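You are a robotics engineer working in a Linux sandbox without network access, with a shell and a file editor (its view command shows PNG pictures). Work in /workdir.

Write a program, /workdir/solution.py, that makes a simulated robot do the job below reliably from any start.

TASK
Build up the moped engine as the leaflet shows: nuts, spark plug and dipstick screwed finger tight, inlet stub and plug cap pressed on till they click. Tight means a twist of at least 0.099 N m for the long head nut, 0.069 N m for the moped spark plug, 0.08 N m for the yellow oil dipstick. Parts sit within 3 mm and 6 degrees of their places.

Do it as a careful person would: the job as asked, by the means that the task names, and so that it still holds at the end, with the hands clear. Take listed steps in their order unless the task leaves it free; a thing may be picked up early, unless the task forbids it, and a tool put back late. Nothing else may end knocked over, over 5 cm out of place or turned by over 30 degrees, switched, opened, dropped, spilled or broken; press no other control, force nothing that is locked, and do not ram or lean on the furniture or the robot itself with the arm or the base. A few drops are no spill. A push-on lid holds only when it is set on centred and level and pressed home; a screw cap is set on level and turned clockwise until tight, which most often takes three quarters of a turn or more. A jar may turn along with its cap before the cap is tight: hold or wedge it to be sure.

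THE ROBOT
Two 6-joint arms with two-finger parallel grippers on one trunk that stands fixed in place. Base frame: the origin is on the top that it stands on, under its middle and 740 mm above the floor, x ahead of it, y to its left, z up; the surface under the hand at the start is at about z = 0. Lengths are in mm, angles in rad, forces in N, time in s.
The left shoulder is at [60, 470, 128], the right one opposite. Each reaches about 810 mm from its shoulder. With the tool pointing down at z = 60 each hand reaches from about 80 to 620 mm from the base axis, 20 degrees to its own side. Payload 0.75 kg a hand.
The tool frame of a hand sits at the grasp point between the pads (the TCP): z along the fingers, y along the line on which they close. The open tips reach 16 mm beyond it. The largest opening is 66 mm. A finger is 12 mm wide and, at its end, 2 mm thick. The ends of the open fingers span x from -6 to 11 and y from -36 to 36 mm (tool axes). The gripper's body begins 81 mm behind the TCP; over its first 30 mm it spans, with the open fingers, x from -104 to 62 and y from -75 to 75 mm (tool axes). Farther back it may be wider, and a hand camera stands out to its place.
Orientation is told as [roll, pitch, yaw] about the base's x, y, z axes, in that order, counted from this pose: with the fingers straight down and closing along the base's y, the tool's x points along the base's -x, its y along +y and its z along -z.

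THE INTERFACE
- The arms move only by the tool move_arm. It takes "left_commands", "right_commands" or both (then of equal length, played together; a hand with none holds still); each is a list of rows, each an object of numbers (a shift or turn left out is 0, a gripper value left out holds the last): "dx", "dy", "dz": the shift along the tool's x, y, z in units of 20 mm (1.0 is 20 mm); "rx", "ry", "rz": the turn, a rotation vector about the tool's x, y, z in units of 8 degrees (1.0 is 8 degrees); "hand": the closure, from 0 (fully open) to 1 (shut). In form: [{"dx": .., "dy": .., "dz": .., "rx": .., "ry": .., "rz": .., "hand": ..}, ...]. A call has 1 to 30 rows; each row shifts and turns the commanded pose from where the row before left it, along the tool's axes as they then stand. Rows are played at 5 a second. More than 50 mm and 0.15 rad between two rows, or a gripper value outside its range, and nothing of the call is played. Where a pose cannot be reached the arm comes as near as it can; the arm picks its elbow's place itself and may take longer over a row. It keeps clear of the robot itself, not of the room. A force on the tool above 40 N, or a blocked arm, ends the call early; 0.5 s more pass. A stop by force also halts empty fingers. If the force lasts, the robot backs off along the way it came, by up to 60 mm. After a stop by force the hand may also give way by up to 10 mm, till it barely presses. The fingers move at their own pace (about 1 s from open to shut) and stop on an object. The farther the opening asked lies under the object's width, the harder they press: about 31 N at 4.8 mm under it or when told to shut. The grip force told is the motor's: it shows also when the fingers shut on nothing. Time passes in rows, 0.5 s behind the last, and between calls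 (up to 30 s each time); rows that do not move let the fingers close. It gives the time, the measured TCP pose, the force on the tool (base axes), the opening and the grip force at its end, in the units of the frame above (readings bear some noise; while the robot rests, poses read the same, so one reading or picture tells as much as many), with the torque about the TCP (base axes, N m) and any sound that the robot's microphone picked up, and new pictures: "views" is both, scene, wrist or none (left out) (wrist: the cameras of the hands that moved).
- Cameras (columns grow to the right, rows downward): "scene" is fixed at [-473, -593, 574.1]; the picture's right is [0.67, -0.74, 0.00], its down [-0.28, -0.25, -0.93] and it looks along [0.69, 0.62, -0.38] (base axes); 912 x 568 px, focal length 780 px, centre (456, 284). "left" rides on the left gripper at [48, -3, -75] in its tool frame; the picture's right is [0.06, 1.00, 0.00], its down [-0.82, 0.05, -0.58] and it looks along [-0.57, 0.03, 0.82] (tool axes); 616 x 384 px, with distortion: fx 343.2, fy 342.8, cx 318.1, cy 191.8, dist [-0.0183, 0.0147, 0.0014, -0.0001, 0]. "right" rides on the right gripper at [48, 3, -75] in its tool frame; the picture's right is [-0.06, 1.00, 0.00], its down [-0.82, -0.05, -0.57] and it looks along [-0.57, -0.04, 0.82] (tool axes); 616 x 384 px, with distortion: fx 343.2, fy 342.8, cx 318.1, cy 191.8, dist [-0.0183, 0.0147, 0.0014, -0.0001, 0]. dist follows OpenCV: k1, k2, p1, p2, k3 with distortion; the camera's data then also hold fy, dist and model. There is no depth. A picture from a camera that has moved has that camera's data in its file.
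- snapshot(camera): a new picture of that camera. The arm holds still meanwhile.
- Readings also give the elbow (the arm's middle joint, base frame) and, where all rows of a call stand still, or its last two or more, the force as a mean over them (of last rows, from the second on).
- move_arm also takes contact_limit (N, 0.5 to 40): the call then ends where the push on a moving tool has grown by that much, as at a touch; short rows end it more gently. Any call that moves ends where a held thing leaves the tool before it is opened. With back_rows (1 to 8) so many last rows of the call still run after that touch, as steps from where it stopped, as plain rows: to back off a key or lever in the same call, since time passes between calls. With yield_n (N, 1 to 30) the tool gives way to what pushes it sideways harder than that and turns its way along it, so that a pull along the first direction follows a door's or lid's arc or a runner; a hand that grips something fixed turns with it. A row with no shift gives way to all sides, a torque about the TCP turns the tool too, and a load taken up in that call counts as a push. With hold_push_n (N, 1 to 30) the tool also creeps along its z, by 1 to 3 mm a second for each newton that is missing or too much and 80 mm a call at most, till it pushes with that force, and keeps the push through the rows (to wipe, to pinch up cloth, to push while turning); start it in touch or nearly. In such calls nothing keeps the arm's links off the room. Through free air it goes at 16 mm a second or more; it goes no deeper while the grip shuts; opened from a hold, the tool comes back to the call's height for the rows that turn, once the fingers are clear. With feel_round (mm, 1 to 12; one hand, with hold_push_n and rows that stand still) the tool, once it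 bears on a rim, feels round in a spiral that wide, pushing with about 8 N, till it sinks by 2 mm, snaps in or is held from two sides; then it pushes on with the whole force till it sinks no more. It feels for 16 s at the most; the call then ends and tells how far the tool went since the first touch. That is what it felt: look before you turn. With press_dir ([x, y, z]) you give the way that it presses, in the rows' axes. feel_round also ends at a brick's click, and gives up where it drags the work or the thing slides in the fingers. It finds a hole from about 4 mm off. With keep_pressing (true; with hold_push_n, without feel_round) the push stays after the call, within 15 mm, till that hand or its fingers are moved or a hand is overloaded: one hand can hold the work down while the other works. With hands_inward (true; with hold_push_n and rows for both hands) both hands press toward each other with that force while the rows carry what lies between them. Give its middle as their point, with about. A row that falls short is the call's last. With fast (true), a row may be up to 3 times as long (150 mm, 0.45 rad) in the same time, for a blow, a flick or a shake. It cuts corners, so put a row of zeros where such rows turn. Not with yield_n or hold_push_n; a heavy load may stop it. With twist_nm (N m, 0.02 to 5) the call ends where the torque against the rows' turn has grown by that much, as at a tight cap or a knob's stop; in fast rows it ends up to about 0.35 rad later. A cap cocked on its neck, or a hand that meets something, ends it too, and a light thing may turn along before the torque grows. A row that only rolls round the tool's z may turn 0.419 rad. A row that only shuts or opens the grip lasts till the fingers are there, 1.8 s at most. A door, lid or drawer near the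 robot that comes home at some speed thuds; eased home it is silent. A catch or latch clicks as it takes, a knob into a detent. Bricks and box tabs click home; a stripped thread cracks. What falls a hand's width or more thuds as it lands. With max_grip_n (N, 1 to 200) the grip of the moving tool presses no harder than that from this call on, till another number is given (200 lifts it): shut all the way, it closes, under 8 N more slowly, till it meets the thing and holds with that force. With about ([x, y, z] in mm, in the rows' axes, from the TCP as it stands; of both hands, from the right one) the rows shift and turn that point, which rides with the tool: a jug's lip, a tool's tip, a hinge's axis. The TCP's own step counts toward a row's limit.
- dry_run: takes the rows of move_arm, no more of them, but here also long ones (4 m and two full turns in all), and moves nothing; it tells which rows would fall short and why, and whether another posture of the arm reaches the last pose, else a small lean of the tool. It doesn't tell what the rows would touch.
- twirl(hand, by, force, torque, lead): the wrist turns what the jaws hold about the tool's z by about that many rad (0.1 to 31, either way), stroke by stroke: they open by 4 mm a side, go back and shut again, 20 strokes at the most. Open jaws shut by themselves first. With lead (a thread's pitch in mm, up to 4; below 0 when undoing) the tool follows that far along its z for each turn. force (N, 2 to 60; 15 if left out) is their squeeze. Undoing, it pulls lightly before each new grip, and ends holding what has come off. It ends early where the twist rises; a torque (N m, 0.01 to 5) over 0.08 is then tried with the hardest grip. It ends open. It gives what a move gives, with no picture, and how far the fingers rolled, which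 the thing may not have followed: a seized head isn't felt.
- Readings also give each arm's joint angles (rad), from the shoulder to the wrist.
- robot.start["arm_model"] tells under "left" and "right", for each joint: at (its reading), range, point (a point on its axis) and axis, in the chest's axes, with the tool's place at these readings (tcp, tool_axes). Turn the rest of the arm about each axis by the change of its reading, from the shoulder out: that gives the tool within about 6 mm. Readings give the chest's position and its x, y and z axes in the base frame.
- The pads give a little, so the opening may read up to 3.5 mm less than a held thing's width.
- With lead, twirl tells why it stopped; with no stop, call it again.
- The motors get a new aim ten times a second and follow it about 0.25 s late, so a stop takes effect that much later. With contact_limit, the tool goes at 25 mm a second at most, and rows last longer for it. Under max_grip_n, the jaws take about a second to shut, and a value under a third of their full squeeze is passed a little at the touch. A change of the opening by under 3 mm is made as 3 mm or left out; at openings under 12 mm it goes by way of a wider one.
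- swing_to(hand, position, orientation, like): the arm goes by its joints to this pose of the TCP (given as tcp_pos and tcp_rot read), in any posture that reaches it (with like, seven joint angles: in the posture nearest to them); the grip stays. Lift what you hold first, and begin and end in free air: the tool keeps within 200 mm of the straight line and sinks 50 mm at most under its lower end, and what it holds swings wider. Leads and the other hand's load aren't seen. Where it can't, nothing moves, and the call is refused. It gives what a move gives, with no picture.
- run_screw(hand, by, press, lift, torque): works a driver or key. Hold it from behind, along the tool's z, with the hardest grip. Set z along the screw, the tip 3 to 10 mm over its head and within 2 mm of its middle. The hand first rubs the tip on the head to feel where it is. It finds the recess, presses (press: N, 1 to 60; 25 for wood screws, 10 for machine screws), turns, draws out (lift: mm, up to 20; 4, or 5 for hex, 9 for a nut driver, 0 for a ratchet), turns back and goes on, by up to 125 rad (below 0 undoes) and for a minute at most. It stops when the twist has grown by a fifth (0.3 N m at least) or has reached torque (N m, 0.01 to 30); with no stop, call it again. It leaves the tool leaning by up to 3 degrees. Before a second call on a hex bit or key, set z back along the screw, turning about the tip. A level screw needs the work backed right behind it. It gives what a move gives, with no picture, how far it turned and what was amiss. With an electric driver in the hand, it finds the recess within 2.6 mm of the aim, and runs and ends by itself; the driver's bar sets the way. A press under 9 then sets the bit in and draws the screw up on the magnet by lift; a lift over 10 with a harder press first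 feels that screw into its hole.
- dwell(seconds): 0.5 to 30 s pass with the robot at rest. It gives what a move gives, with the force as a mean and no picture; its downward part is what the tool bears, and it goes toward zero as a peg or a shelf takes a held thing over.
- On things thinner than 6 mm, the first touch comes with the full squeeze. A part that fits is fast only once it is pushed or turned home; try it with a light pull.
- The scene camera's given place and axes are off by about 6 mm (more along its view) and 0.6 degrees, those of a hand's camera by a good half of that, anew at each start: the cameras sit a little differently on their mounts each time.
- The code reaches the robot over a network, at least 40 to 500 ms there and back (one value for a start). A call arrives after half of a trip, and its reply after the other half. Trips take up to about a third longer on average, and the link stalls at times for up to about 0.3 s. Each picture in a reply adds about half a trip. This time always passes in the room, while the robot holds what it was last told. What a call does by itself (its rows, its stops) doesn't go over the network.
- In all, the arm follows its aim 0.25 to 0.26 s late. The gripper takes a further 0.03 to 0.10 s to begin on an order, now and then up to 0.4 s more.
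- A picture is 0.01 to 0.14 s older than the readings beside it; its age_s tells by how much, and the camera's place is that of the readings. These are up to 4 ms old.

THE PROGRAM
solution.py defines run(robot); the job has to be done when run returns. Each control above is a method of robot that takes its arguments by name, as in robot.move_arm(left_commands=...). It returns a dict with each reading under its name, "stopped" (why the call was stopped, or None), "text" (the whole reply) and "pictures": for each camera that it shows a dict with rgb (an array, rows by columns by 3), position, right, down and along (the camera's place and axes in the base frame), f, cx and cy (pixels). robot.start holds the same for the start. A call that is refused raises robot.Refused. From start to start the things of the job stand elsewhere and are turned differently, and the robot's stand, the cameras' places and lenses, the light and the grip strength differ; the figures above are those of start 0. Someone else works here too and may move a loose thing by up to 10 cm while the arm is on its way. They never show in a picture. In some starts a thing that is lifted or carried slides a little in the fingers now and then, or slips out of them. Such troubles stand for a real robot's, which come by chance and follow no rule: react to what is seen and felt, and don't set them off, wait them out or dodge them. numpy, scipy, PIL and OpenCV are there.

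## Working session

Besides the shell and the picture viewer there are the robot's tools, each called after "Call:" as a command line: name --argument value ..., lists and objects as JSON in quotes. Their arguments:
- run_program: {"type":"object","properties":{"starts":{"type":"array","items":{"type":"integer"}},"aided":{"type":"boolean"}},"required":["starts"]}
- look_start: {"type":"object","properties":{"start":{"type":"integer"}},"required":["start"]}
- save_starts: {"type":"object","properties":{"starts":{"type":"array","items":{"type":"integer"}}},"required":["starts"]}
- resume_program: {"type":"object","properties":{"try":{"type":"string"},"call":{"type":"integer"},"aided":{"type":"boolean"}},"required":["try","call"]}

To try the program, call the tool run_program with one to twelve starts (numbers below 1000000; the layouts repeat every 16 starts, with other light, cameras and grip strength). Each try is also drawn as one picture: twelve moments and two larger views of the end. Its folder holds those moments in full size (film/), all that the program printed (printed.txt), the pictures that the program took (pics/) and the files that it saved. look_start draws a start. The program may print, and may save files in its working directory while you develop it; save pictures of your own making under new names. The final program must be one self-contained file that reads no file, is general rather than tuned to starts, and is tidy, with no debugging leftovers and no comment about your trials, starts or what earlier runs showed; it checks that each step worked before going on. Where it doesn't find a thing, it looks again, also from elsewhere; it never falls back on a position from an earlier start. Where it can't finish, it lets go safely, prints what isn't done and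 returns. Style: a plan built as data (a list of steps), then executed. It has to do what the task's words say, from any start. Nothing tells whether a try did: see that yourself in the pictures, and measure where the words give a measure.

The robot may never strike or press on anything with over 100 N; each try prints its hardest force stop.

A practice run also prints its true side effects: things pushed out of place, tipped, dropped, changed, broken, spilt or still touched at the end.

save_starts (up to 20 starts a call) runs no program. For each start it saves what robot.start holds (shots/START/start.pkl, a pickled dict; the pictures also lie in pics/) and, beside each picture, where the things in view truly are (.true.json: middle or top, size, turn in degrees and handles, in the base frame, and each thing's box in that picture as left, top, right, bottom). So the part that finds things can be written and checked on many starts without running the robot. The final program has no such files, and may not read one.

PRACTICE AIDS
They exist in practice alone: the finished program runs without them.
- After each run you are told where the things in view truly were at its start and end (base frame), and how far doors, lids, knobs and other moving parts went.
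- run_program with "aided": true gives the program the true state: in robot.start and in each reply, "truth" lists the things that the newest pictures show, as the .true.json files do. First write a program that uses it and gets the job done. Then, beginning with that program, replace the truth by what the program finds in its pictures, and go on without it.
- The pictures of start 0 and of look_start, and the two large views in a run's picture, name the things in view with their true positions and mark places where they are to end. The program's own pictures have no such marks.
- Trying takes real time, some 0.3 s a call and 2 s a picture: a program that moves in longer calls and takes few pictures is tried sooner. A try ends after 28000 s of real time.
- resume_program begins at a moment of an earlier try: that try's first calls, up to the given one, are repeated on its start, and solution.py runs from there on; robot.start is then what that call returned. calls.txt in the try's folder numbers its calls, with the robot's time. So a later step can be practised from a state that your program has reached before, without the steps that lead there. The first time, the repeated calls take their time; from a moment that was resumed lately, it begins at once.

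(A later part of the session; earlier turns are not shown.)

```bash
cd /workdir && cat src/30_arm.py src/40_calib.py src/50_parts.py
```

```text
# -------------------------------------------------------------------- arms

WIDEST = 66.0
TIP = 16.0
PAD = 3.3


class Trouble(Exception):
    """Something did not work out; the step at hand may be tried again."""


def read_pose(reply, hand):
    R = Rotation.from_euler("xyz", reply[hand + "_tcp_rot"]).as_matrix()
    return pose(reply[hand + "_tcp_pos"], R) @ DOWN


def camera_pose(picture):
    return frame(picture["position"], picture["along"], np.asarray(picture["right"]))


def joints_near(hand, T, q):
    """Joint angles for T that lie next to q."""
    q = q.copy()
    for _ in range(5):
        J, error = jacobian(hand, q), gap(forward(hand, q), T)
        J[3:] *= 200
        error[3:] *= 200
        q += np.linalg.solve(J.T @ J + 4 * np.eye(6), J.T @ error)
    return q


class Lag:
    """How far each joint stays behind its aim: a sag, plus friction against the way it last moved."""

    def __init__(self):
        self.value = np.array([[0, -12, -10, 0, 0, 0], [6.5, 9.5, 8.5, 4, 3, 4]]).T * 1e-3
        self.doubt = np.tile(np.diag([3e-3, 2e-3]) ** 2, (6, 1, 1))

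    @staticmethod
    def terms(q, way):
        """The shoulder's sag grows with the arm's reach."""
        reach = UPPER_ARM[0] * np.cos(q[1]) + UPPER_ARM[2] * np.sin(q[1]) + FOREARM * np.sin(q[1] + q[2])
        return np.c_[[1, (reach - 110) / 240, 1, 1, 1, 1], way * np.ones(6)]

    def lead(self, q, way=0):
        return (self.terms(q, way) * self.value).sum(1)

    def loosen(self, amount):
        self.doubt += np.diag([1.0, 0.1]) * amount ** 2 * np.array([0.3, 1, 1, 0.3, 0.3, 0.3])[:, None, None]

    def learn(self, q, way, short, noise):
        """short is how far each joint ended short of its goal q, having been sent this way."""
        h = self.terms(q, way) * (way != 0)[:, None]
        spread = (self.doubt @ h[:, :, None])[:, :, 0]
        gain = spread / ((spread * h).sum(1) + noise ** 2)[:, None]
        self.value += gain * np.clip(short, -0.02, 0.02)[:, None]
        self.value[:, 1] = np.clip(self.value[:, 1], 1.5e-3, 16e-3)
        self.doubt -= gain[:, :, None] * spread[:, None, :]


class Arm:
    """One arm. All poses given to it are true ones; it allows for its joints' offsets, sag and friction."""

    def __init__(self, robot, hand, team):
        self.robot, self.hand, self.team = robot, hand, team
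        self.offsets, self.base, self.lag = np.zeros(6), np.eye(4), Lag()
        self.opening, self.view, self.gains = WIDEST, None, np.ones(3, np.float32)
        self.load = self.held = self.grip = None
        self.burden = 0.0
        self.read(robot.start)
        self.aim = read_pose(robot.start, hand)
        self.mount = self.told_mount = inv(self.aim) @ camera_pose(robot.start["pictures"][hand])
        self.home = tool_at((270, 400 * SIDE[hand], 290))

    @property
    def other(self):
        return next(arm for arm in self.team.values() if arm is not self)

    def tool_for(self, q):
        return self.base @ forward(self.hand, q + self.offsets)

    @property
    def tool(self):
        return self.tool_for(self.q)

    def joints(self, T):
        """The joint readings that put the tool at T, or None."""
        q = inverse(self.hand, inv(self.base) @ T)
        if q is None:
            return None
        q = q - self.offsets
        return q if (q > JOINT_LOW).all() and (q < JOINT_HIGH).all() else None

    def read(self, reply):
        q = np.array(reply[self.hand + "_joint angles"])[[0, 1, 3, 4, 5, 6]]
        q[[0, 3, 5]] *= -SIDE[self.hand]
        self.q = joints_near(self.hand, read_pose(reply, self.hand), q)
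        self.width = reply[self.hand + "_gripper_width"]
        self.wrench = np.r_[reply[self.hand + "_ft_force"], reply[self.hand + "_wrist_torque"]]
        if self.load:
            self.load.T = self.tool @ self.held

    def call(self, name, **arguments):
        reply = getattr(self.robot, name)(**arguments)
        if name != "snapshot":
            for arm in self.team.values():
                arm.read(reply)
        picture = reply.get("pictures", {}).get(self.hand)
        if picture is not None:
            self.q = joints_near(self.hand, camera_pose(picture) @ inv(self.told_mount), self.q)
            self.view = View(self, picture)
        return reply

    def preview(self, T):
        """The view that the camera would have with the tool at T, but for its picture."""
        view = copy(self.view)
        view.q, view.width = self.joints(T), round(self.opening)
        view.place()
        return view

    def look(self):
        self.call("snapshot", camera=self.hand)
        return self.view

    def rows(self, steps, look=False, **options):
        """Plays steps, each a change of pose in the tool's axes."""
        rows = [dict(zip(("dx", "dy", "dz", "rx", "ry", "rz", "hand"),
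                         map(float, (*step[:3, 3] / 20, *log(step[:3, :3]) / (8 * DEG), 1 - self.opening / WIDEST))))
                for step in steps]
        for i in range(0, len(rows), 30):
            views = "wrist" if look and i + 30 >= len(rows) else "none"
            reply = self.call("move_arm", **{self.hand + "_commands": rows[i:i + 30]}, views=views, **options)
            if reply["stopped"]:
                self.anchor()
                raise Trouble(f"the {self.hand} arm was stopped: {reply['stopped']}")
        return reply

    def play(self, aims, look=False, **options):
        """Runs through joint aims, one a row."""
        steps = []
        for q in aims:
            start, way = self.aim, gap(self.aim, forward(self.hand, q))
            n = int(max(norm(way[:3]) / 48, norm(way[3:]) / 0.148)) + 1
            for t in np.arange(1, n + 1) / n:
                T = nudge(start, way * t)
                steps.append(inv(self.aim) @ T)
                self.aim = T
        return self.rows(steps, look, **options)

    def give(self, q, force):
        """How far the joints' aims must lie beyond q for the tool to exert this force."""
        return jacobian(self.hand, q)[:3].T @ force / 1000 / STIFFNESS

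    def aim_for(self, q, way=0):
        return q + self.lag.lead(q, way) + self.give(q, Z * self.burden)

    def anchor(self, T=None):
        """Makes the commanded pose a known one again: T as the readings tell it, else where the arm is."""
        T = forward(self.hand, self.aim_for(self.q)) if T is None else T
        angles = Rotation.from_matrix(T[:3, :3] @ DOWN[:3, :3]).as_euler("xyz")
        self.call("swing_to", hand=self.hand, position=T[:3, 3].tolist(), orientation=angles.tolist())
        self.aim = T

    def between(self, A, B, shares):
        """Poses on the way from A to B: the tool goes straight and turns as the joints would turn it."""
        qa, qb = (inverse(self.hand, inv(self.base) @ T) for T in (A, B))
        if qa is None or qb is None:
            raise Trouble("a pose is out of reach")
        return [pose(A[:3, 3] + (B[:3, 3] - A[:3, 3]) * t, (self.base @ forward(self.hand, qa + (qb - qa) * t))[:3, :3])
                for t in shares]

    def length(self, A, B):
        """The length of that way in mm, with turns counted in."""
        qa, qb = (inverse(self.hand, inv(self.base) @ T) for T in (A, B))
        if qa is None or qb is None:
            raise Trouble("a pose is out of reach")
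        turned = max(norm(gap(A, B)[3:]), abs(qb[5] - qa[5]) - abs(qb[0] - qa[0]))
        return max(norm(B[:3, 3] - A[:3, 3]), 300 * turned)

    def go(self, *stops, look=False, pace=1.0, push=None, free=True):
        """Goes through the stops in straight lines, easing in and out of each.

        push is a force that the tool is to exert at the end; free tells that it touches nothing.
        """
        aims, start, q = [], self.tool, self.q
        for stop in stops:
            length = self.length(start, stop)
            t = np.linspace(0, 1, int(max(length / 33, np.sqrt(length) / 2.2) / pace) + 2)[1:]
            goals = [inverse(self.hand, inv(self.base) @ T) for T in self.between(start, stop, t * t * (3 - 2 * t))]
            if any(goal is None for goal in goals):
                raise Trouble("the way is out of reach")
            goals = np.array(goals) - self.offsets
            steps = np.diff(np.r_[[q], goals], axis=0)
            moves = np.abs(steps).sum(0) > 0.8e-3
            aims += [self.aim_for(goal, np.sign(step) * moves) for goal, step in zip(goals, steps)]
            way = np.sign(steps[-1]) * moves * (np.abs(steps[-3:].sum(0)) > 0.8e-3)
            self.lag.loosen(0.7e-3 + 2.5e-3 * min(1.0, length / 150))
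            start, q = stop, goals[-1]
        if push is None:
            aims += [aims[-1], aims[-1], self.aim_for(q)]
        else:
            aims += [aims[-1] + self.give(q, push) * share for share in (0.33, 0.67, 1, 1)]
        reply = self.play(aims, look)
        if free and push is None:
            self.lag.learn(q, way, q - self.q, 0.7e-3 + 2.5e-3 * min(1.0, length / 100))
        return reply

    def settle(self, T, within=0.5, tries=3):
        """Corrects the tool's pose until its fingertips are that near to where they should be."""
        for _ in range(tries):
            error = gap(self.tool @ shift(z=TIP), T @ shift(z=TIP))
            if norm(error[:2]) < within and abs(error[2]) < 2 * within and norm(error[3:]) < within / 50:
                break
            self.go(T)

    def set_fingers(self, opening, force=200, look=False):
        self.opening = float(np.clip(opening, 0, WIDEST))
        return self.rows([np.eye(4)] * 2, look, max_grip_n=force)


# ------------------------------------------------------------- calibration

def matched_points(views):
    """Points that several views show: for each sighting its view, its point and its direction."""
    sift = cv2.SIFT_create(1200, contrastThreshold=0.015, enable_precise_upscale=True)
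    spots, marks = [], []
    for view in views:
        keys, d = sift.detectAndCompute(cv2.cvtColor(view.rgb, cv2.COLOR_RGB2GRAY), view.free)
        spots.append((np.array([k.pt for k in keys]) - view.K[:2, 2]) / np.diag(view.K)[:2])
        marks.append(np.sqrt(d / d.sum(1, keepdims=True)))
    first = np.cumsum([0] + [len(s) for s in spots])
    links = []
    for i in range(len(views)):
        for j in range(i):
            likeness = marks[i] @ marks[j].T
            a, b = np.arange(len(likeness)), likeness.argmax(1)
            second, best = np.partition(likeness, -2, axis=1)[:, -2:].T
            good = (1 - best < 0.68 * (1 - second)) & (likeness.argmax(0)[b] == a)
            a, b = a[good], b[good]
            if len(a) < 15:
                continue
            agree = cv2.findEssentialMat(spots[i][a], spots[j][b], np.eye(3), cv2.USAC_MAGSAC, 0.999, 1 / views[i].f)[1]
            if agree is not None and agree.sum() >= 15:
                links.append(np.c_[first[i] + a, first[j] + b][agree.ravel() > 0])
    a, b = np.concatenate(links).T
    label = connected_components(coo_matrix((np.ones(len(a)), (a, b)), shape=(first[-1],) * 2), directed=False)[1]
    seen_in = np.repeat(np.arange(len(views)), np.diff(first))
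    _, pair, count = np.unique(label * len(views) + seen_in, return_inverse=True, return_counts=True)
    keep = count[pair] == 1
    keep &= np.bincount(label[keep], minlength=len(label))[label] >= 2
    return seen_in[keep], np.unique(label[keep], return_inverse=True)[1], np.concatenate(spots)[keep]


def calibrate(arms, views):
    """Finds each arm's joint offsets and the true seats of its camera and base, so that all views agree."""
    seen_in, point, spot = matched_points(views)
    n, f = point.max() + 1, views[0].f
    spread = np.tile([0.05] * 6 + [2.5] * 3 + [0.005] * 3 + [1.0] * 3 + [0.004] * 3, 2)
    size = len(spread)
    x = np.zeros(size)

    def seats(arm, x):
        offsets, mount, base = x.reshape(2, 3, 6)[int(arm.hand == "right")]
        return offsets, nudge(arm.told_mount, mount), nudge(pose(SHOULDER[arm.hand]), base) @ pose(-SHOULDER[arm.hand])

    def camera(view, x):
        offsets, mount, base = seats(view.arm, x)
        return base @ forward(view.arm.hand, view.q + offsets) @ mount

    def per_point(values):
        total = np.zeros((n,) + values.shape[1:])
        np.add.at(total, point, values)
        return total

    for round_, scale in enumerate((25, 15, 8, 4, 2, 1.2, 0.8, 0.6, 0.6, 0.6, 0.6, 0.6)):
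        T = np.array([camera(view, x) for view in views])
        A = np.array([[gap(t, camera(view, x + d)) / 1e-5 for d in np.eye(size) * 1e-5] for view, t in zip(views, T)])
        eye, R = T[seen_in, :3, 3], T[seen_in, :3, :3]
        if round_ < 5:
            ray = unit(np.einsum("nij,nj->ni", R, np.c_[spot, np.ones(len(spot))]))
            across = np.eye(3) * 1.0001 - ray[:, :, None] * ray[:, None, :]
            points = np.linalg.solve(per_point(across), per_point(across @ (eye + 400 * ray)[:, :, None]))[:, :, 0]
        arm_to_point = points[point] - eye
        local = np.einsum("nji,nj->ni", R, arm_to_point)
        z = np.maximum(local[:, 2:], 20)
        error = f * (spot - local[:, :2] / z)
        root = np.sqrt((local[:, 2] > 60) / (1 + (norm(error, axis=1) / scale) ** 2)) / max(0.4, scale / 2)
        J = np.concatenate([np.broadcast_to(np.eye(2), (len(z), 2, 2)), -(local[:, :2] / z)[:, :, None]], 2)
        Jp = (J * (f * root[:, None] / z)[:, :, None]) @ R.transpose(0, 2, 1)
        Jx = np.concatenate([-Jp, Jp @ skew(arm_to_point)], 2) @ A.transpose(0, 2, 1)[seen_in]
        r = (error * root[:, None])[:, :, None]
        Jpt, flat = Jp.transpose(0, 2, 1), Jx.reshape(-1, size)
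        V, W, g = inv(per_point(Jpt @ Jp) + 1e-5 * np.eye(3)), per_point(Jpt @ Jx), per_point(Jpt @ r)
        VW = (V @ W).reshape(-1, size)
        S = flat.T @ flat - W.reshape(-1, size).T @ VW + np.diag(spread ** -2.0)
        step = np.linalg.solve(S, flat.T @ r.ravel() - VW.T @ g.ravel() - x / spread ** 2)
        x += step
        points += (V @ g)[:, :, 0] - (VW @ step).reshape(n, 3)
    for arm in arms.values():
        arm.offsets, arm.mount, arm.base = seats(arm, x)
    for view in views:
        view.place()
    fits = norm(error, axis=1) < 1
    return {hand: sum(fits[seen_in == i].sum() for i, v in enumerate(views) if v.arm.hand == hand) for hand in arms}


# -------------------------------------------------- the engine and its parts
# A part's frame has its origin at the middle of its underside and z up, as the part is mounted.
# The engine's frame lies on the table under the cylinder; its y points away from the gearbox.

STUDS = [(28.0, -28.0), (-28.0, -28.0), (28.0, 28.0), (-28.0, 28.0)]
STUD_TOP, POCKET, FILLER = 210.0, -83.0, -144.0


def sideways(points, axis, at):
    """Points of an upright solid, laid along axis x (0) or y (1) and moved to at."""
    return points[:, [[2, 0, 1], [1, 2, 0]][axis]] + at


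def stud_holes(r, z):
    return [circle(r, z, x, y, 16) for x, y in STUDS]


class Kind:
    """A kind of thing.

    turns tells in how many turns about its z it looks the same (0: in any), and nearly in how many it almost
    does. rests are the ways that it may lie, as degrees of tilt and of spin, floors the heights that it may lie
    at, and swing how far it may be turned. patch picks the solids that have its colour.
    """

    def __init__(self, name, colour, shape, turns=1, nearly=1, rests=((0, 0),), floors=(0, 12), swing=180, patch=slice(None)):
        self.name, self.colour, self.shape, self.turns, self.nearly = name, colour, shape, turns, nearly
        self.rests, self.floors, self.swing, self.patches = rests, floors, swing * DEG, shape.solids[patch]
        self.height = shape.corners[:, 2].max()
        self.small = shape.radius < 40


def leaflet(x, left, right, depth):
    return np.array([(x + back, y, z) for back, z in ((0, 0), (0, 3), (151, 265), (154, 265), (depth, 0)) for y in (left, right)])


ENGINE = Kind("engine", "red", Shape(
    [block(75, 122.5, 0, 5, y=-51), *(rod(3.2, 100, STUD_TOP, x, y, 16) for x, y in STUDS), rod(23.5, 100, 143.6),
     block(47, 47, 64, 100, corner=12), block(40, 62.3, 62, 90, y=-105.6, corner=12), rod(13.7, 90, 101, y=FILLER)],
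    [oblong(15.2, 10.4, 90, y=POCKET), circle(8.5, 101, y=FILLER)],
    [block(44, 108, 5, 62, y=-61), sideways(rod(42, -63, 0), 0, (0, 0, 52)), sideways(rod(29, -53, 0), 0, (0, -112, 42)),
     sideways(rod(7, -69, 0), 0, (0, -112, 42))], spacing=2), floors=(0,), patch=slice(1), swing=20)
BOARD = Kind("parts board", "wood", Shape(
    [block(105, 109.6, 0, 12), block(23.8, 104.8, 12, 42, x=76), block(3.2, 75, 12, 20, x=-80, y=30)],
    [oblong(14.2, 10.3, 42, x=76, y=75), oblong(8.3, 8.3, 42, x=76, y=-70)], spacing=3), floors=(0,), patch=slice(1), swing=20)
LEAFLET = Kind("leaflet", "grey", Shape([leaflet(0, 210.4, -210.4, 3)], bulk=[leaflet(4, 209, -209, 200)], spacing=4))
NEXT_JOB = Kind("job next door", "grey", Shape([], bulk=[
    leaflet(135, -660, -1100, 200), block(100, 90, 0, 12, 10, -598), block(92, 74, 12, 60, 6, -598),
    block(15, 15, 60, 74, 80, -536), block(80, 120, 0, 150, 10, -848)]))
RACK = Kind("gasket rack", "wood", Shape(
    [block(100, 44.7, 0, 12), block(95, 3.5, 12, 24, y=13), block(95, 3.5, 12, 24, y=-13)], spacing=3), 2, floors=(0,), patch=slice(1))
STAND = Kind("robot's stand", "grey", Shape([], bulk=[
    rod(50, 0, 62), rod(35, 62, 100), np.r_[circle(20, 100), circle(20, 450, x=-170)],
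    *(rod(r, low, high, *at[:2], n=16) for at in SHOULDER.values() for r, low, high in ((110, 0, 25), (65, 25, 170)))]))
REED = Kind("reed block", "yellow", Shape(
    [np.r_[oblong(13.5, 2, 0), oblong(13.5, 9.5, 16.5), oblong(13.5, 9.5, 28)], block(20.4, 17.5, 28, 30.5), rod(12.9, 30.5, 44.7)],
    [circle(10.3, 44.7)]), 2, 4, rests=[(0, 0), (64, 0), (108, 0), (76, 90), (118, 90), (180, 0)], patch=slice(1, 3))
STUB = Kind("inlet stub", "grey", Shape(
    [rod(17.6, 0, 31.7), rod(18, 3.3, 10), rod(18, 21.7, 28.5)], [circle(13.7, 31.7), circle(13.7, 0)[::-1]]),
    0, rests=[(0, 0), (20, 0), (90, 0)])
DIPSTICK = Kind("dipstick", "yellow", Shape(
    [rod(2.8, 0.2, 20, n=16), rod(7.1, 20, 28), rod(13.7, 28, 32), block(11.7, 5.7, 32, 47.5, corner=2.5)]),
    2, rests=[(97, 90), (117, 0), (69, 0), (69, 90), (180, 0)])
GASKET = Shape([rod(30.5, 0.3, 2, n=48), *(rod(8.6, 0.3, 2, x, y, 20) for x, y in STUDS)],
               [circle(24, 2, n=48), *stud_holes(4.1, 2)])
BASE_GASKET = Kind("green base gasket", "green", GASKET, 4, floors=(0, 24))
HEAD_GASKET = Kind("copper head gasket", "copper", GASKET, 4, floors=(0, 24))
BARREL = Kind("barrel", "grey", Shape(
    [block(46, 46, 0, 70, corner=12), sideways(rod(13, 46, 60), 1, (0, 0, 28)), sideways(rod(16, 60, 66), 1, (0, 0, 28))],
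    [circle(33.2, 70), circle(23.6, 70), *stud_holes(4.1, 70), sideways(circle(11, 66), 1, (0, 0, 28))], spacing=1.5), 1, 4, floors=(0,))
HEAD = Kind("cylinder head", "grey", Shape(
    [block(46, 46, 0, 11.6, corner=12), *(rod(8.7, 11.6, 22, x, y, 20) for x, y in STUDS), rod(12.4, 11.6, 15),
     *(fin for s in (1, -1) for fin in (block(37.5, 1.1, 11.6, 33, y=44 * s), block(44.5, 1.1, 11.6, 35.5, y=14.3 * s),
                                        block(13.6, 1.1, 11.6, 35.5, x=30.9 * s)))],
    [circle(7.4, 15), *stud_holes(4.2, 22)], spacing=1.5), 2, 4, floors=(0,))
WASHER = Kind("washer", "yellow", Shape([rod(8.4, 0, 3)], [circle(3.85, 3, n=16)], spacing=0.7), 0, floors=(0, 12, 20))
NUT = Kind("head nut", "grey", Shape(
    [rod(7.5, 0.2, 26.8, n=6)], [circle(3.5, 26.8, n=16), circle(3.5, 0.2, n=16)[::-1]], spacing=0.7),
    6, rests=[(90, 0), (65, 0), (0, 0)])
PLUG = Kind("spark plug", "grey", Shape(
    [rod(6.8, 0, 12), rod(9, 12, 19), rod(11.9, 19, 27, n=6), rod(5.8, 27, 57, n=20), rod(2.9, 57, 66, n=16)]),
    6, rests=[(0, 0), (100, 0)], floors=(0, 12, 30))
CAP = Kind("plug cap", "red", Shape([np.r_[rod(9.5, 0, 39), circle(8, 41)], rod(5.8, 41, 51.7)]), 0, rests=[(90, 0), (0, 0)], patch=slice(1))
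```

```bash
cd /workdir && cat src/55_find.py src/60_room.py src/65_grips.py src/68_plan.py
```

```text
# ----------------------------------------------------------- finding things

# Colours as the logs of red over green and of blue over green.
TINTS = [("table", -0.15, -0.06), ("grey", 0, 0), ("grey", 0.07, -0.1), ("wood", 0.18, -0.28), ("wood", 0.28, -0.48),
         ("copper", 0.36, -0.37), ("red", 0.6, 0), ("red", 1.1, 0), ("green", -0.22, -0.42), ("yellow", 0.22, -0.75),
         ("yellow", 0.2, -1.3), ("blue", -0.2, 0.25)]
CELL = 2.0
WORK_AREA = (-20, 580), (-640, 620)


class Thing:
    def __init__(self, kind, T):
        self.kind, self.T, self.mounted = kind, T, False

    @property
    def middle(self):
        return apply(self.T, self.kind.shape.middle)


def screens_of(things):
    return [(thing.kind.shape, thing.T) for thing in things]


def balance_colours(arm, views):
    """Finds the gains that free an arm's camera of its colour cast, from the bare table before the robot."""
    table = np.mgrid[40:200:4, -330:330:4, 0:1].reshape(3, -1).T
    colours = np.concatenate([sample(v.rgb, v.project(table[v.shows(table)])).reshape(-1, 3) for v in views if v.arm is arm])
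    tints = np.log((colours[:, ::2] + 1.0) / (colours[:, 1:2] + 1.0))
    red, blue = np.exp(np.array([-0.165, -0.065]) - np.median(tints, axis=0))
    arm.gains = np.float32([red, 1, blue])


@lru_cache(maxsize=48)
def tint_map(view):
    """For each pixel the index of the nearest of TINTS."""
    r, g, b = cv2.split(np.log(cv2.GaussianBlur(view.rgb.astype(np.float32), (0, 0), 0.8) * view.arm.gains + 8))
    return np.argmin([(r - g - u) ** 2 + (b - g - v) ** 2 for _, u, v in TINTS], axis=0).astype(np.uint8)


def colour_mask(view, colour):
    return np.float32([name == colour for name, _, _ in TINTS])[tint_map(view)]


def paint(view, corners, picture, value):
    """Fills the outline of a convex solid, as the view shows it, into the picture."""
    if view.depth(corners).max() > 20:
        outline = cv2.convexHull(view.project(corners).clip(-2e4, 2e4).round().astype(np.int32))
        cv2.fillConvexPoly(picture, outline, float(value))


class Votes:
    """Level maps of the share of the views that see a colour, leaving out what known things hide."""

    def __init__(self, colour, views, things, area):
        self.views, self.pictures, self.maps = views, [], {}
        self.x, self.y = np.meshgrid(*(np.arange(*span, CELL, dtype=np.float32) for span in area))
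        solids = [(999 if thing.kind.colour == colour else corners[:, 2].max(), corners)
                  for thing in things for corners in (apply(thing.T, solid) for solid in thing.kind.shape.solids)]
        solids.sort(key=lambda solid: solid[0])
        for view in views:
            tops = np.full(view.free.shape, -99, np.int16)
            for top, corners in solids:
                paint(view, corners, tops, top)
            tops[view.free == 0] = 999
            self.pictures.append((colour_mask(view, colour).astype(np.uint8), cv2.dilate(tops, np.ones((5, 5)))))

    def at(self, z):
        z = round(z / 4) * 4
        if z not in self.maps:
            total = np.zeros(self.x.shape + (2,), np.float32)
            for view, (coloured, tops) in zip(self.views, self.pictures):
                free = np.uint8(tops < z + 10) * 255
                picture = cv2.merge([coloured * free, free])
                H = view.K @ view.T[:3, :3].T @ np.c_[X * CELL, Y * CELL, (self.x[0, 0], self.y[0, 0], z) - view.eye]
                seen = cv2.warpPerspective(picture, H, self.x.shape[::-1], flags=cv2.WARP_INVERSE_MAP | cv2.INTER_LINEAR)
                dx, dy, dz = self.x - np.float32(view.eye[0]), self.y - np.float32(view.eye[1]), float(z - view.eye[2])
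                ahead = dx * float(view.T[0, 2]) + dy * float(view.T[1, 2]) + dz * float(view.T[2, 2]) > 20
                total += seen * (ahead * (330 ** 2 / (dx * dx + dy * dy + dz * dz + 200 ** 2)) ** 2 / 255)[..., None]
            self.maps[z] = total[..., 0] / (total[..., 1] + 0.1)
        return self.maps[z]


def attitudes(kind):
    """The ways that a kind of thing may lie, each with the middle of its coloured part at the origin."""
    patch = np.concatenate(kind.patches)
    middle = (patch.min(0) + patch.max(0)) / 2
    step = min(20 * DEG, 6 / norm(patch - middle, axis=1).max())
    for tilt, spin in kind.rests:
        period = 2 * np.pi if tilt % 180 else 2 * np.pi / kind.turns if kind.turns else step / 2
        yaws = np.linspace(-period / 2, period / 2, int(period / step) + 1, endpoint=False)
        for yaw in yaws[np.abs(yaws) <= kind.swing]:
            yield turn(Z, yaw) @ turn(X, tilt * DEG) @ turn(Z, spin * DEG) @ pose(-middle)


def stencil(kind, A):
    """A filter that answers to the outline, from above, of a thing in this attitude."""
    outlines = [apply(A, solid)[:, :2] / CELL for solid in kind.patches]
    half = int(np.abs(np.concatenate(outlines)).max()) + 5
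    inside = np.zeros((2 * half + 1,) * 2, np.uint8)
    for outline in outlines:
        cv2.fillConvexPoly(inside, cv2.convexHull(((outline + half) * 16).astype(np.int32)), 1, shift=4)
    disc = cv2.getStructuringElement(cv2.MORPH_ELLIPSE, (9, 9))
    inner, outer = inside - cv2.erode(inside, disc), cv2.dilate(inside, disc) - inside
    return np.float32(inner / inner.sum() - outer / outer.sum())


def best_views(point, views, screens, count=6):
    """The views that show the place best."""
    probes = point + 6 * np.array([X, -X, Y, -Y, Z])
    worth = [view.shows(probes, screens).mean() / norm(view.eye - point) for view in views]
    return [views[i] for i in np.argsort(worth)[::-1][:count] if worth[i] > 1 / 1500]


def slide(shape, T, views, span, screens=()):
    """The level shift of T, by up to span, at which the shape's edges fall on the most contrast."""
    steps = np.linspace(-span, span, 2 * int(span / 1.6) + 1)
    shifts = np.stack(np.meshgrid(steps, steps, 0.0), -1).reshape(-1, 3)
    score, total = np.zeros(len(shifts)), 1.0
    for view in views:
        edges = Edges(shape, T, view, screens)
        some = slice(None, None, len(edges.uv) // 70 + 1)
        contrast = view.contrast(view.project(edges.points[some] + shifts[:, None]), edges.across[some])
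        score += contrast / (contrast + 2.5) @ edges.pixels[some] * some.step
        total += edges.pixels.sum()
    return score.max() / total, pose(shifts[score.argmax()]) @ T


def colour_share(kind, T, views, screens):
    """How much more of the kind's colour the views show on the thing than round about it."""
    sums = np.zeros((2, 2))
    for view in views:
        edges = Edges(kind.shape, T, view, screens)
        own, mask = np.zeros(view.free.shape, np.float32), colour_mask(view, kind.colour)
        for solid in kind.patches:
            paint(view, apply(T, solid), own, 1)
        for side in (2.5, -2.5):
            uv = edges.uv + side * edges.across
            inside, coloured = sample(own, uv), sample(mask, uv)
            sums += [[inside @ coloured, inside.sum()], [(1 - inside) @ coloured, (1 - inside).sum()]]
    return np.dot((1, -0.5), sums[:, 0] / (sums[:, 1] + 1))


class Sighting:
    """A thing fitted to views from T on. merit tells how well it fits, and weight how much it explains."""

    def __init__(self, kind, T, views, screens, reach=3.0):
        lean = 0.25 if kind.small else 0.02
        spread = (5, 5, 20 * lean + 1, lean, lean, 0.2)
        self.T, quality, pixels = fit(kind.shape, T, views, spread, reach, screens)
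        self.merit = quality * (0.25 + 0.75 * colour_share(kind, self.T, views, screens))
        self.weight = (self.merit - 0.2) * pixels
        self.middle = apply(self.T, kind.shape.middle)


def weightiest(kind, poses, views, screens, reach=3.0):
    """The best of the fits that start from these poses, and from the turns that look nearly like it."""
    best = max((Sighting(kind, T, views, screens, reach) for T in poses), key=lambda s: s.weight)
    turned = [best.T @ turn(Z, 2 * np.pi * k / kind.nearly) for k in range(1, kind.nearly // max(kind.turns, 1))]
    return max([best] + [Sighting(kind, T, views, screens, reach) for T in turned], key=lambda s: s.weight)


def find(kind, views, things, area=WORK_AREA, places=5):
    """Sightings of a kind of thing besides the known things, the best first."""
    votes, screens, guesses, found = Votes(kind.colour, views, things, area), screens_of(things), [], []
    for A in attitudes(kind):
        lowest, kernel = apply(A, kind.shape.corners)[:, 2].min(), stencil(kind, A)
        for floor in kind.floors:
            answer = cv2.filter2D(votes.at(floor - lowest), -1, kernel)
            peaks = np.flatnonzero((answer == cv2.dilate(answer, np.ones((9, 9)))) & (answer > 0.12))
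            guesses += [(answer.flat[i], shift(votes.x.flat[i], votes.y.flat[i], floor - lowest), A)
                        for i in peaks[np.argsort(-answer.flat[peaks])[:2 * places]]]
    guesses.sort(key=lambda guess: -guess[0])
    guesses = [guess for guess in guesses if guess[0] > 0.4 * guesses[0][0]]
    size = kind.shape.radius
    while guesses and len(found) < places:
        best, place = guesses[0][0], guesses[0][1][:3, 3]
        here = [norm(P[:2, 3] - place[:2]) < min(size, 30) for _, P, _ in guesses]
        poses = [P @ A for (answer, P, A), near in zip(guesses, here) if near and answer > 0.65 * best][:80]
        guesses = [guess for guess, near in zip(guesses, here) if not near]
        seen_by = best_views(place + Z * (0 if kind.small else kind.height / 2), views, screens)
        unlike = []
        for _, T in sorted((slide(kind.shape, T, seen_by[:3], min(4 + size / 8, 13), screens) for T in poses), key=lambda s: -s[0]):
            if all(norm(gap(T, U) / np.repeat((7, 0.5), 3)) > 1 for U in unlike):
                unlike.append(T)
        found.append(weightiest(kind, unlike[:5], seen_by, screens))
    found.sort(key=lambda s: -s.merit)
    return [s for i, s in enumerate(found) if all(norm(s.middle - other.middle) > 0.8 * size for other in found[:i])]


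def find_leaflet(engine, views):
    screens, T = screens_of([engine]), engine.T @ shift(141, -51)
    views = [view for view in views if view.shows(apply(T, LEAFLET.shape.points), screens).mean() > 0.15]
    return fit(LEAFLET.shape, slide(LEAFLET.shape, T, views, 36, screens)[1], views, (5, 5, 2, 0.01, 0.01, 0.03), 4, screens)[0]


def levelling(things):
    """The change of frame that puts these things, which stand on the table, at z = 0."""
    feet = np.array([thing.T[:3, 3] for thing in things])
    terms = np.r_[np.c_[np.ones(len(feet)), feet[:, :2]], [[0, 200, 0], [0, 0, 50]]]
    height, along_x, along_y = np.linalg.lstsq(terms, np.r_[feet[:, 2], 0, 0], rcond=None)[0]
    return inv(pose(Z * height, exp((along_y, -along_x, 0))))


# ---------------------------------------------------------- room to move in

# The fingers' rail with its housing, the camera, a bracket across from it, and the wrist.
HAND_SHAPE = [np.r_[block(17, 75, -101, -75), block(34, 32, -135, -92, x=-4)], block(20, 12, -95, -73, x=41.5),
              np.r_[oblong(9, 23, -92, x=-93), oblong(36, 23, -104, x=-68), oblong(26, 23, -141, x=-58)], block(32, 32, -200, -135)]
AMPLE = 25.0


@lru_cache(maxsize=48)
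def hand_clouds(opening):
    """Points all over the pieces of the hand, blades first, and the extra room that each piece is given."""
    solids = fingers(opening)
    return [(skin(solid, 2.5), 0) for solid in solids[::2]] + [(skin(solid, 5), 1.5) for solid in solids[1::2] + HAND_SHAPE]


@lru_cache(maxsize=48)
def hand_shape(opening):
    return Shape([], bulk=fingers(opening) + HAND_SHAPE)


LINK = Shape([], bulk=[rod(40, -30, 330, n=8)])


def arm_shapes(arm):
    """The arm's links and hand as they stand, each with its pose."""
    _, _, (_, shoulder, elbow, _, wrist, _) = chain(arm.hand, arm.q)
    links = [(LINK, frame(a, b - a, np.cross(Z, wrist - shoulder))) for a, b in ((shoulder, elbow), (elbow, wrist))]
    return links + [(hand_shape(round(arm.width)), arm.tool)]


class Space:
    """The table, and shapes (each with its pose) that a hand has to keep clear of."""

    def __init__(self, shapes, table=True):
        solids = [apply(T, solid) for shape, T in shapes for solid in shape.solids]
        self.faces = [faces @ inv(T) for shape, T in shapes for faces in shape.faces]
        self.low, self.high = np.array([s.min(0) for s in solids]), np.array([s.max(0) for s in solids])
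        self.floor = 0 if table else -np.inf

    def clearance(self, T, clouds):
        """How near the clouds come to anything with the tool at T; below zero they cut into it."""
        room = AMPLE
        for cloud, extra in clouds:
            points = T[:3, :3] @ cloud.T + T[:3, 3:]
            low, high = points.min(1), points.max(1)
            room = min(room, low[2] - self.floor - extra)
            apart = np.maximum(self.low - high, low - self.high).max(1)
            for k in np.flatnonzero(apart < max(room + extra, 0)):
                outside = (self.faces[k][:, :3] @ points + self.faces[k][:, 3:]).max(0)
                room = min(room, max(outside.min(), apart[k]) - extra)
        return room

    def free_round(self, x, y):
        """How far the table is free round this spot."""
        apart = np.maximum(np.maximum(self.low[:, :2] - (x, y), (x, y) - self.high[:, :2]), 0)
        return norm(apart[self.low[:, 2] < 100], axis=1).min()


def carried(arm, opening=None):
    """The clouds of the arm's hand and of what it holds."""
    if arm.load:
        return hand_clouds(round(arm.width)) + [(apply(arm.held, arm.load.kind.shape.cloud), 0)]
    return hand_clouds(round(arm.opening if opening is None else opening))


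def route(arm, goal, space, clouds):
    """Stops that take the tool to the goal, clear of everything."""
    start = arm.tool
    ends = [(T, space.clearance(T, clouds)) for T in (start, goal)]

    def clear(A, B):
        count = int(arm.length(A, B) / 12) + 2
        for T in arm.between(A, B, np.arange(1, count + 1) / count):
            needed = min(14, *(room - 1.5 + 0.12 * norm(T[:3, 3] - end[:3, 3]) for end, room in ends))
            q = inverse(arm.hand, inv(arm.base) @ T)
            if q is None or not 0.25 < q[4] < 2.2 or space.clearance(T, clouds) < needed:
                return False
        return True

    def raised(T, z):
        """T lifted toward that height, and drawn in and leant outward where the arm needs it."""
        outward = unit((T[:3, 3] - SHOULDER[arm.hand]) * (1, 1, 0))
        for give in (0, 0.1, 0.2, 0.35, 0.5):
            U = nudge(T, np.r_[Z * max(z - T[2, 3], 0) - outward * give * 60, np.cross(outward, Z) * give])
            if arm.joints(U) is not None:
                return U
        return T

    def ways():
        backed = [[T @ shift(z=-50)] if arm.joints(T @ shift(z=-50)) is not None else [] for T in (start, goal)]
        plain = [[], backed[0], backed[1], backed[0] + backed[1]]
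        for z in (max(start[2, 3], goal[2, 3]), 130, 200, 270, 330):
            up, down = raised(start, z), raised(goal, z)
            plain += [[up], [down], [up, down], backed[0] + [down], [up] + backed[1], [up, arm.home, down]]
        yield from sorted(plain, key=lambda way: sum(arm.length(A, B) + 50 for A, B in zip([start] + way, way + [goal])))
        random = np.random.default_rng(0)
        for _ in range(150):
            via = nudge(arm.between(start, goal, [random.random()])[0], random.normal((0, 0, 90, 0, 0, 0), (80,) * 3 + (0.25,) * 3))
            if arm.joints(via) is not None:
                yield from ([via], [raised(start, via[2, 3]), via], [raised(start, via[2, 3]), via, raised(goal, via[2, 3])])

    for way in ways():
        stops = [T for before, T in zip([start] + way, way) if norm(gap(before, T)) > 1e-6 and norm(gap(T, goal)) > 1e-6] + [goal]
        if all(clear(A, B) for A, B in zip([start] + stops, stops)):
            return stops
    raise Trouble(f"the {arm.hand} hand finds no clear way")


# ------------------------------------------------------------------- grips

class Waist:
    """A level z of a part at which the fingers can close on a certain width.

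    headings are those, in degrees, along which they can close (None: any), or with lengthwise they close along
    the part's axis. out is how far the place lies off that axis, and off where it is to lie along the tool's x.
    """

    def __init__(self, z, width, headings=None, out=0.0, off=PAD, lengthwise=False):
        self.z, self.width, self.out, self.off = z, width, out, off
        self.round, self.lengthwise = headings is None, lengthwise
        self.angles = np.radians(range(0, 180, 15) if self.round else headings)


class Holds:
    """How a kind of part is held: with the fingertips down to the waist top to mount it, at a low waist to
    hand it over, and at a spare one to get it out of a corner.

    stands tells that it can be left upright on the table. squeeze and weight are in N.
    """

    def __init__(self, top, low=(), spare=(), stands=True, squeeze=200, weight=0.0):
        self.top, self.low, self.waists = top, low, [*low, *spare]
        self.stands, self.squeeze, self.weight = stands, squeeze, weight


HOLDS = {
    REED: Holds(Waist(33, 25.8), [Waist(18, 27, [0]), Waist(22, 19, [90])], [Waist(38, 25.8)]),
    STUB: Holds(Waist(17, 36), [Waist(6, 36)], [Waist(25, 36), Waist(16, 31.7, lengthwise=True)], squeeze=8),
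    DIPSTICK: Holds(Waist(34, 11.4, [90], off=0), [Waist(20, 14.2), Waist(24, 14.2)],
                    [Waist(30, 27.4), Waist(41, 11.4, [90]), Waist(41, 23.4, [0]), Waist(12, 5.6)], stands=False),
    BASE_GASKET: Holds(Waist(-3, 61, [0, 90]), squeeze=6),
    HEAD_GASKET: Holds(Waist(-3, 61, [0, 90]), squeeze=6),
    BARREL: Holds(Waist(52, 22.4, [0, 90, 180, 270], out=34.8), weight=2.0),
    HEAD: Holds(Waist(18, 30.8, [90]), weight=1.0),
    WASHER: Holds(Waist(-1.5, 16.8), squeeze=15),
    NUT: Holds(Waist(15, 14, [30, 90, 150], off=0), [Waist(4, 14.5)], [Waist(13.5, 14.5), Waist(13.5, 26.6, lengthwise=True)]),
    PLUG: Holds(Waist(40, 11.6, off=0), [Waist(22, 22)], [Waist(42, 11.6)]),
    CAP: Holds(Waist(24, 19), [Waist(9, 19)],
               [Waist(22, 19), Waist(33, 19), Waist(46, 11.6), Waist(25.8, 51.7, lengthwise=True)]),
}


class Grip:
    """A hold at a waist of a part, with the fingertips depth beyond the point at; T is the tool in the part's frame."""

    def __init__(self, waist, at, approach, closing, depth):
        self.waist, self.width, self.at, self.depth = waist, waist.width, at, depth
        across = np.cross(closing, approach)
        self.T = pose(at - waist.off * across - (TIP - depth) * approach, np.c_[across, closing, approach])

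    def shallower(self):
        """This grip, and the same with the fingertips ever less deep."""
        yield self
        for depth in (7, 5.5, 4, 3):
            if depth < self.depth and self.depth > 4:
                yield Grip(self.waist, self.at, self.T[:3, 2], self.T[:3, 1], depth)


@lru_cache(maxsize=None)
def top_grips(kind):
    waist = HOLDS[kind].top
    return [Grip(waist, Z * (waist.z + 4) + waist.out * heading(a), -Z, side * heading(a), 4)
            for a in waist.angles for side in (1, -1)]


def other_grips(kind, T):
    """The grips at other waists that come down on a part at pose T."""
    up = T[2, :3]
    for waist in HOLDS[kind].waists:
        for closing in [Z] if waist.lengthwise else map(heading, waist.angles + np.arctan2(-up[0], up[1]) * waist.round):
            if abs(up @ closing) < 0.52:
                down = -unit(up - (up @ closing) * closing)
                for lean in np.radians(range(-48, 49, 12)):
                    approach = exp(closing * lean) @ down
                    yield from (Grip(waist, Z * waist.z, approach, side * closing, 9) for side in (1, -1))


def ends_of(kind, T):
    """The pose of a part, and for one whose ends are alike also that with its ends changed over."""
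    return [T, T @ shift(z=27) @ turn(X, np.pi)] if kind is NUT else [T]


def spun_like(kind, T, like):
    """T turned about its own z to lie as like does, where that makes next to no difference to the part."""
    return frame(T[:3, 3], T[:3, 2], like[:3, 0]) if kind.turns in (0, 6) else T


def upright(kind, T):
    """T set level, if it leans by no more than can be an error of measurement."""
    if angle_between(T[:3, 2], Z) > (25 if kind is WASHER else 5) * DEG:
        return T
    return frame(apply(T, kind.shape.middle), Z, T[:3, 0]) @ pose(-kind.shape.middle)


def comfort(arm, T):
    """How well the arm reaches T: at most 0, and minus infinity if it does not."""
    q = arm.joints(T)
    if q is None:
        return -np.inf
    cramped = np.maximum(0.45 - np.minimum(q - JOINT_LOW, JOINT_HIGH - q), 0)
    return -8 * (cramped ** 2).sum() - 0.05 * q[5] ** 2 - 0.3 * q[3] ** 2


def widest_room(space, T, width):
    """The room that fingers about to close on this width have on both their sides, and the opening for it."""
    return max((min(margin, space.clearance(T, hand_clouds(opening))), opening)
               for margin in (6, 4, 2.5) for opening in [min(round(width + 2 * margin), round(WIDEST))])


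# ---------------------------------------------------------------- the plan

class Step:
    """One part to be mounted, with its underside at this place of the engine's frame.

    It meets its guide, the thing that it is lined up with, at the height entry above that place, and is let go
    at the height drop. fixing tells what makes it fast, and twist how tight a screwed part has to be.
    """

    def __init__(self, kind, place, entry, guide=ENGINE, fixing=None, twist=0.0, drop=0.0):
        self.kind, self.seat, self.entry, self.guide = kind, pose(place), entry, guide
        self.fixing, self.twist, self.drop = fixing, twist, drop
        self.turns = 24 if fixing or not kind.turns else kind.turns


PLAN = [
    Step(REED, (0, POCKET, 66), entry=24),
    Step(STUB, (0, POCKET, 97), entry=14, guide=REED, fixing="press"),
    Step(DIPSTICK, (0, FILLER, 73), entry=28, fixing="screw", twist=0.08),
    Step(BASE_GASKET, (0, 0, 100), entry=110, drop=14),
    Step(BARREL, (0, 0, 102), entry=108),
    Step(HEAD_GASKET, (0, 0, 172), entry=38, drop=4),
    Step(HEAD, (0, 0, 174), entry=36),
    *(Step(WASHER, (x, y, 196), entry=14, drop=2) for x, y in STUDS),
    *(Step(NUT, (x, y, 199), entry=11, fixing="screw", twist=0.099) for x, y in STUDS),
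    Step(PLUG, (0, 0, 177), entry=12, guide=HEAD, fixing="screw", twist=0.069),
    Step(CAP, (0, 0, 220), entry=23, guide=PLUG, fixing="press"),
]
```

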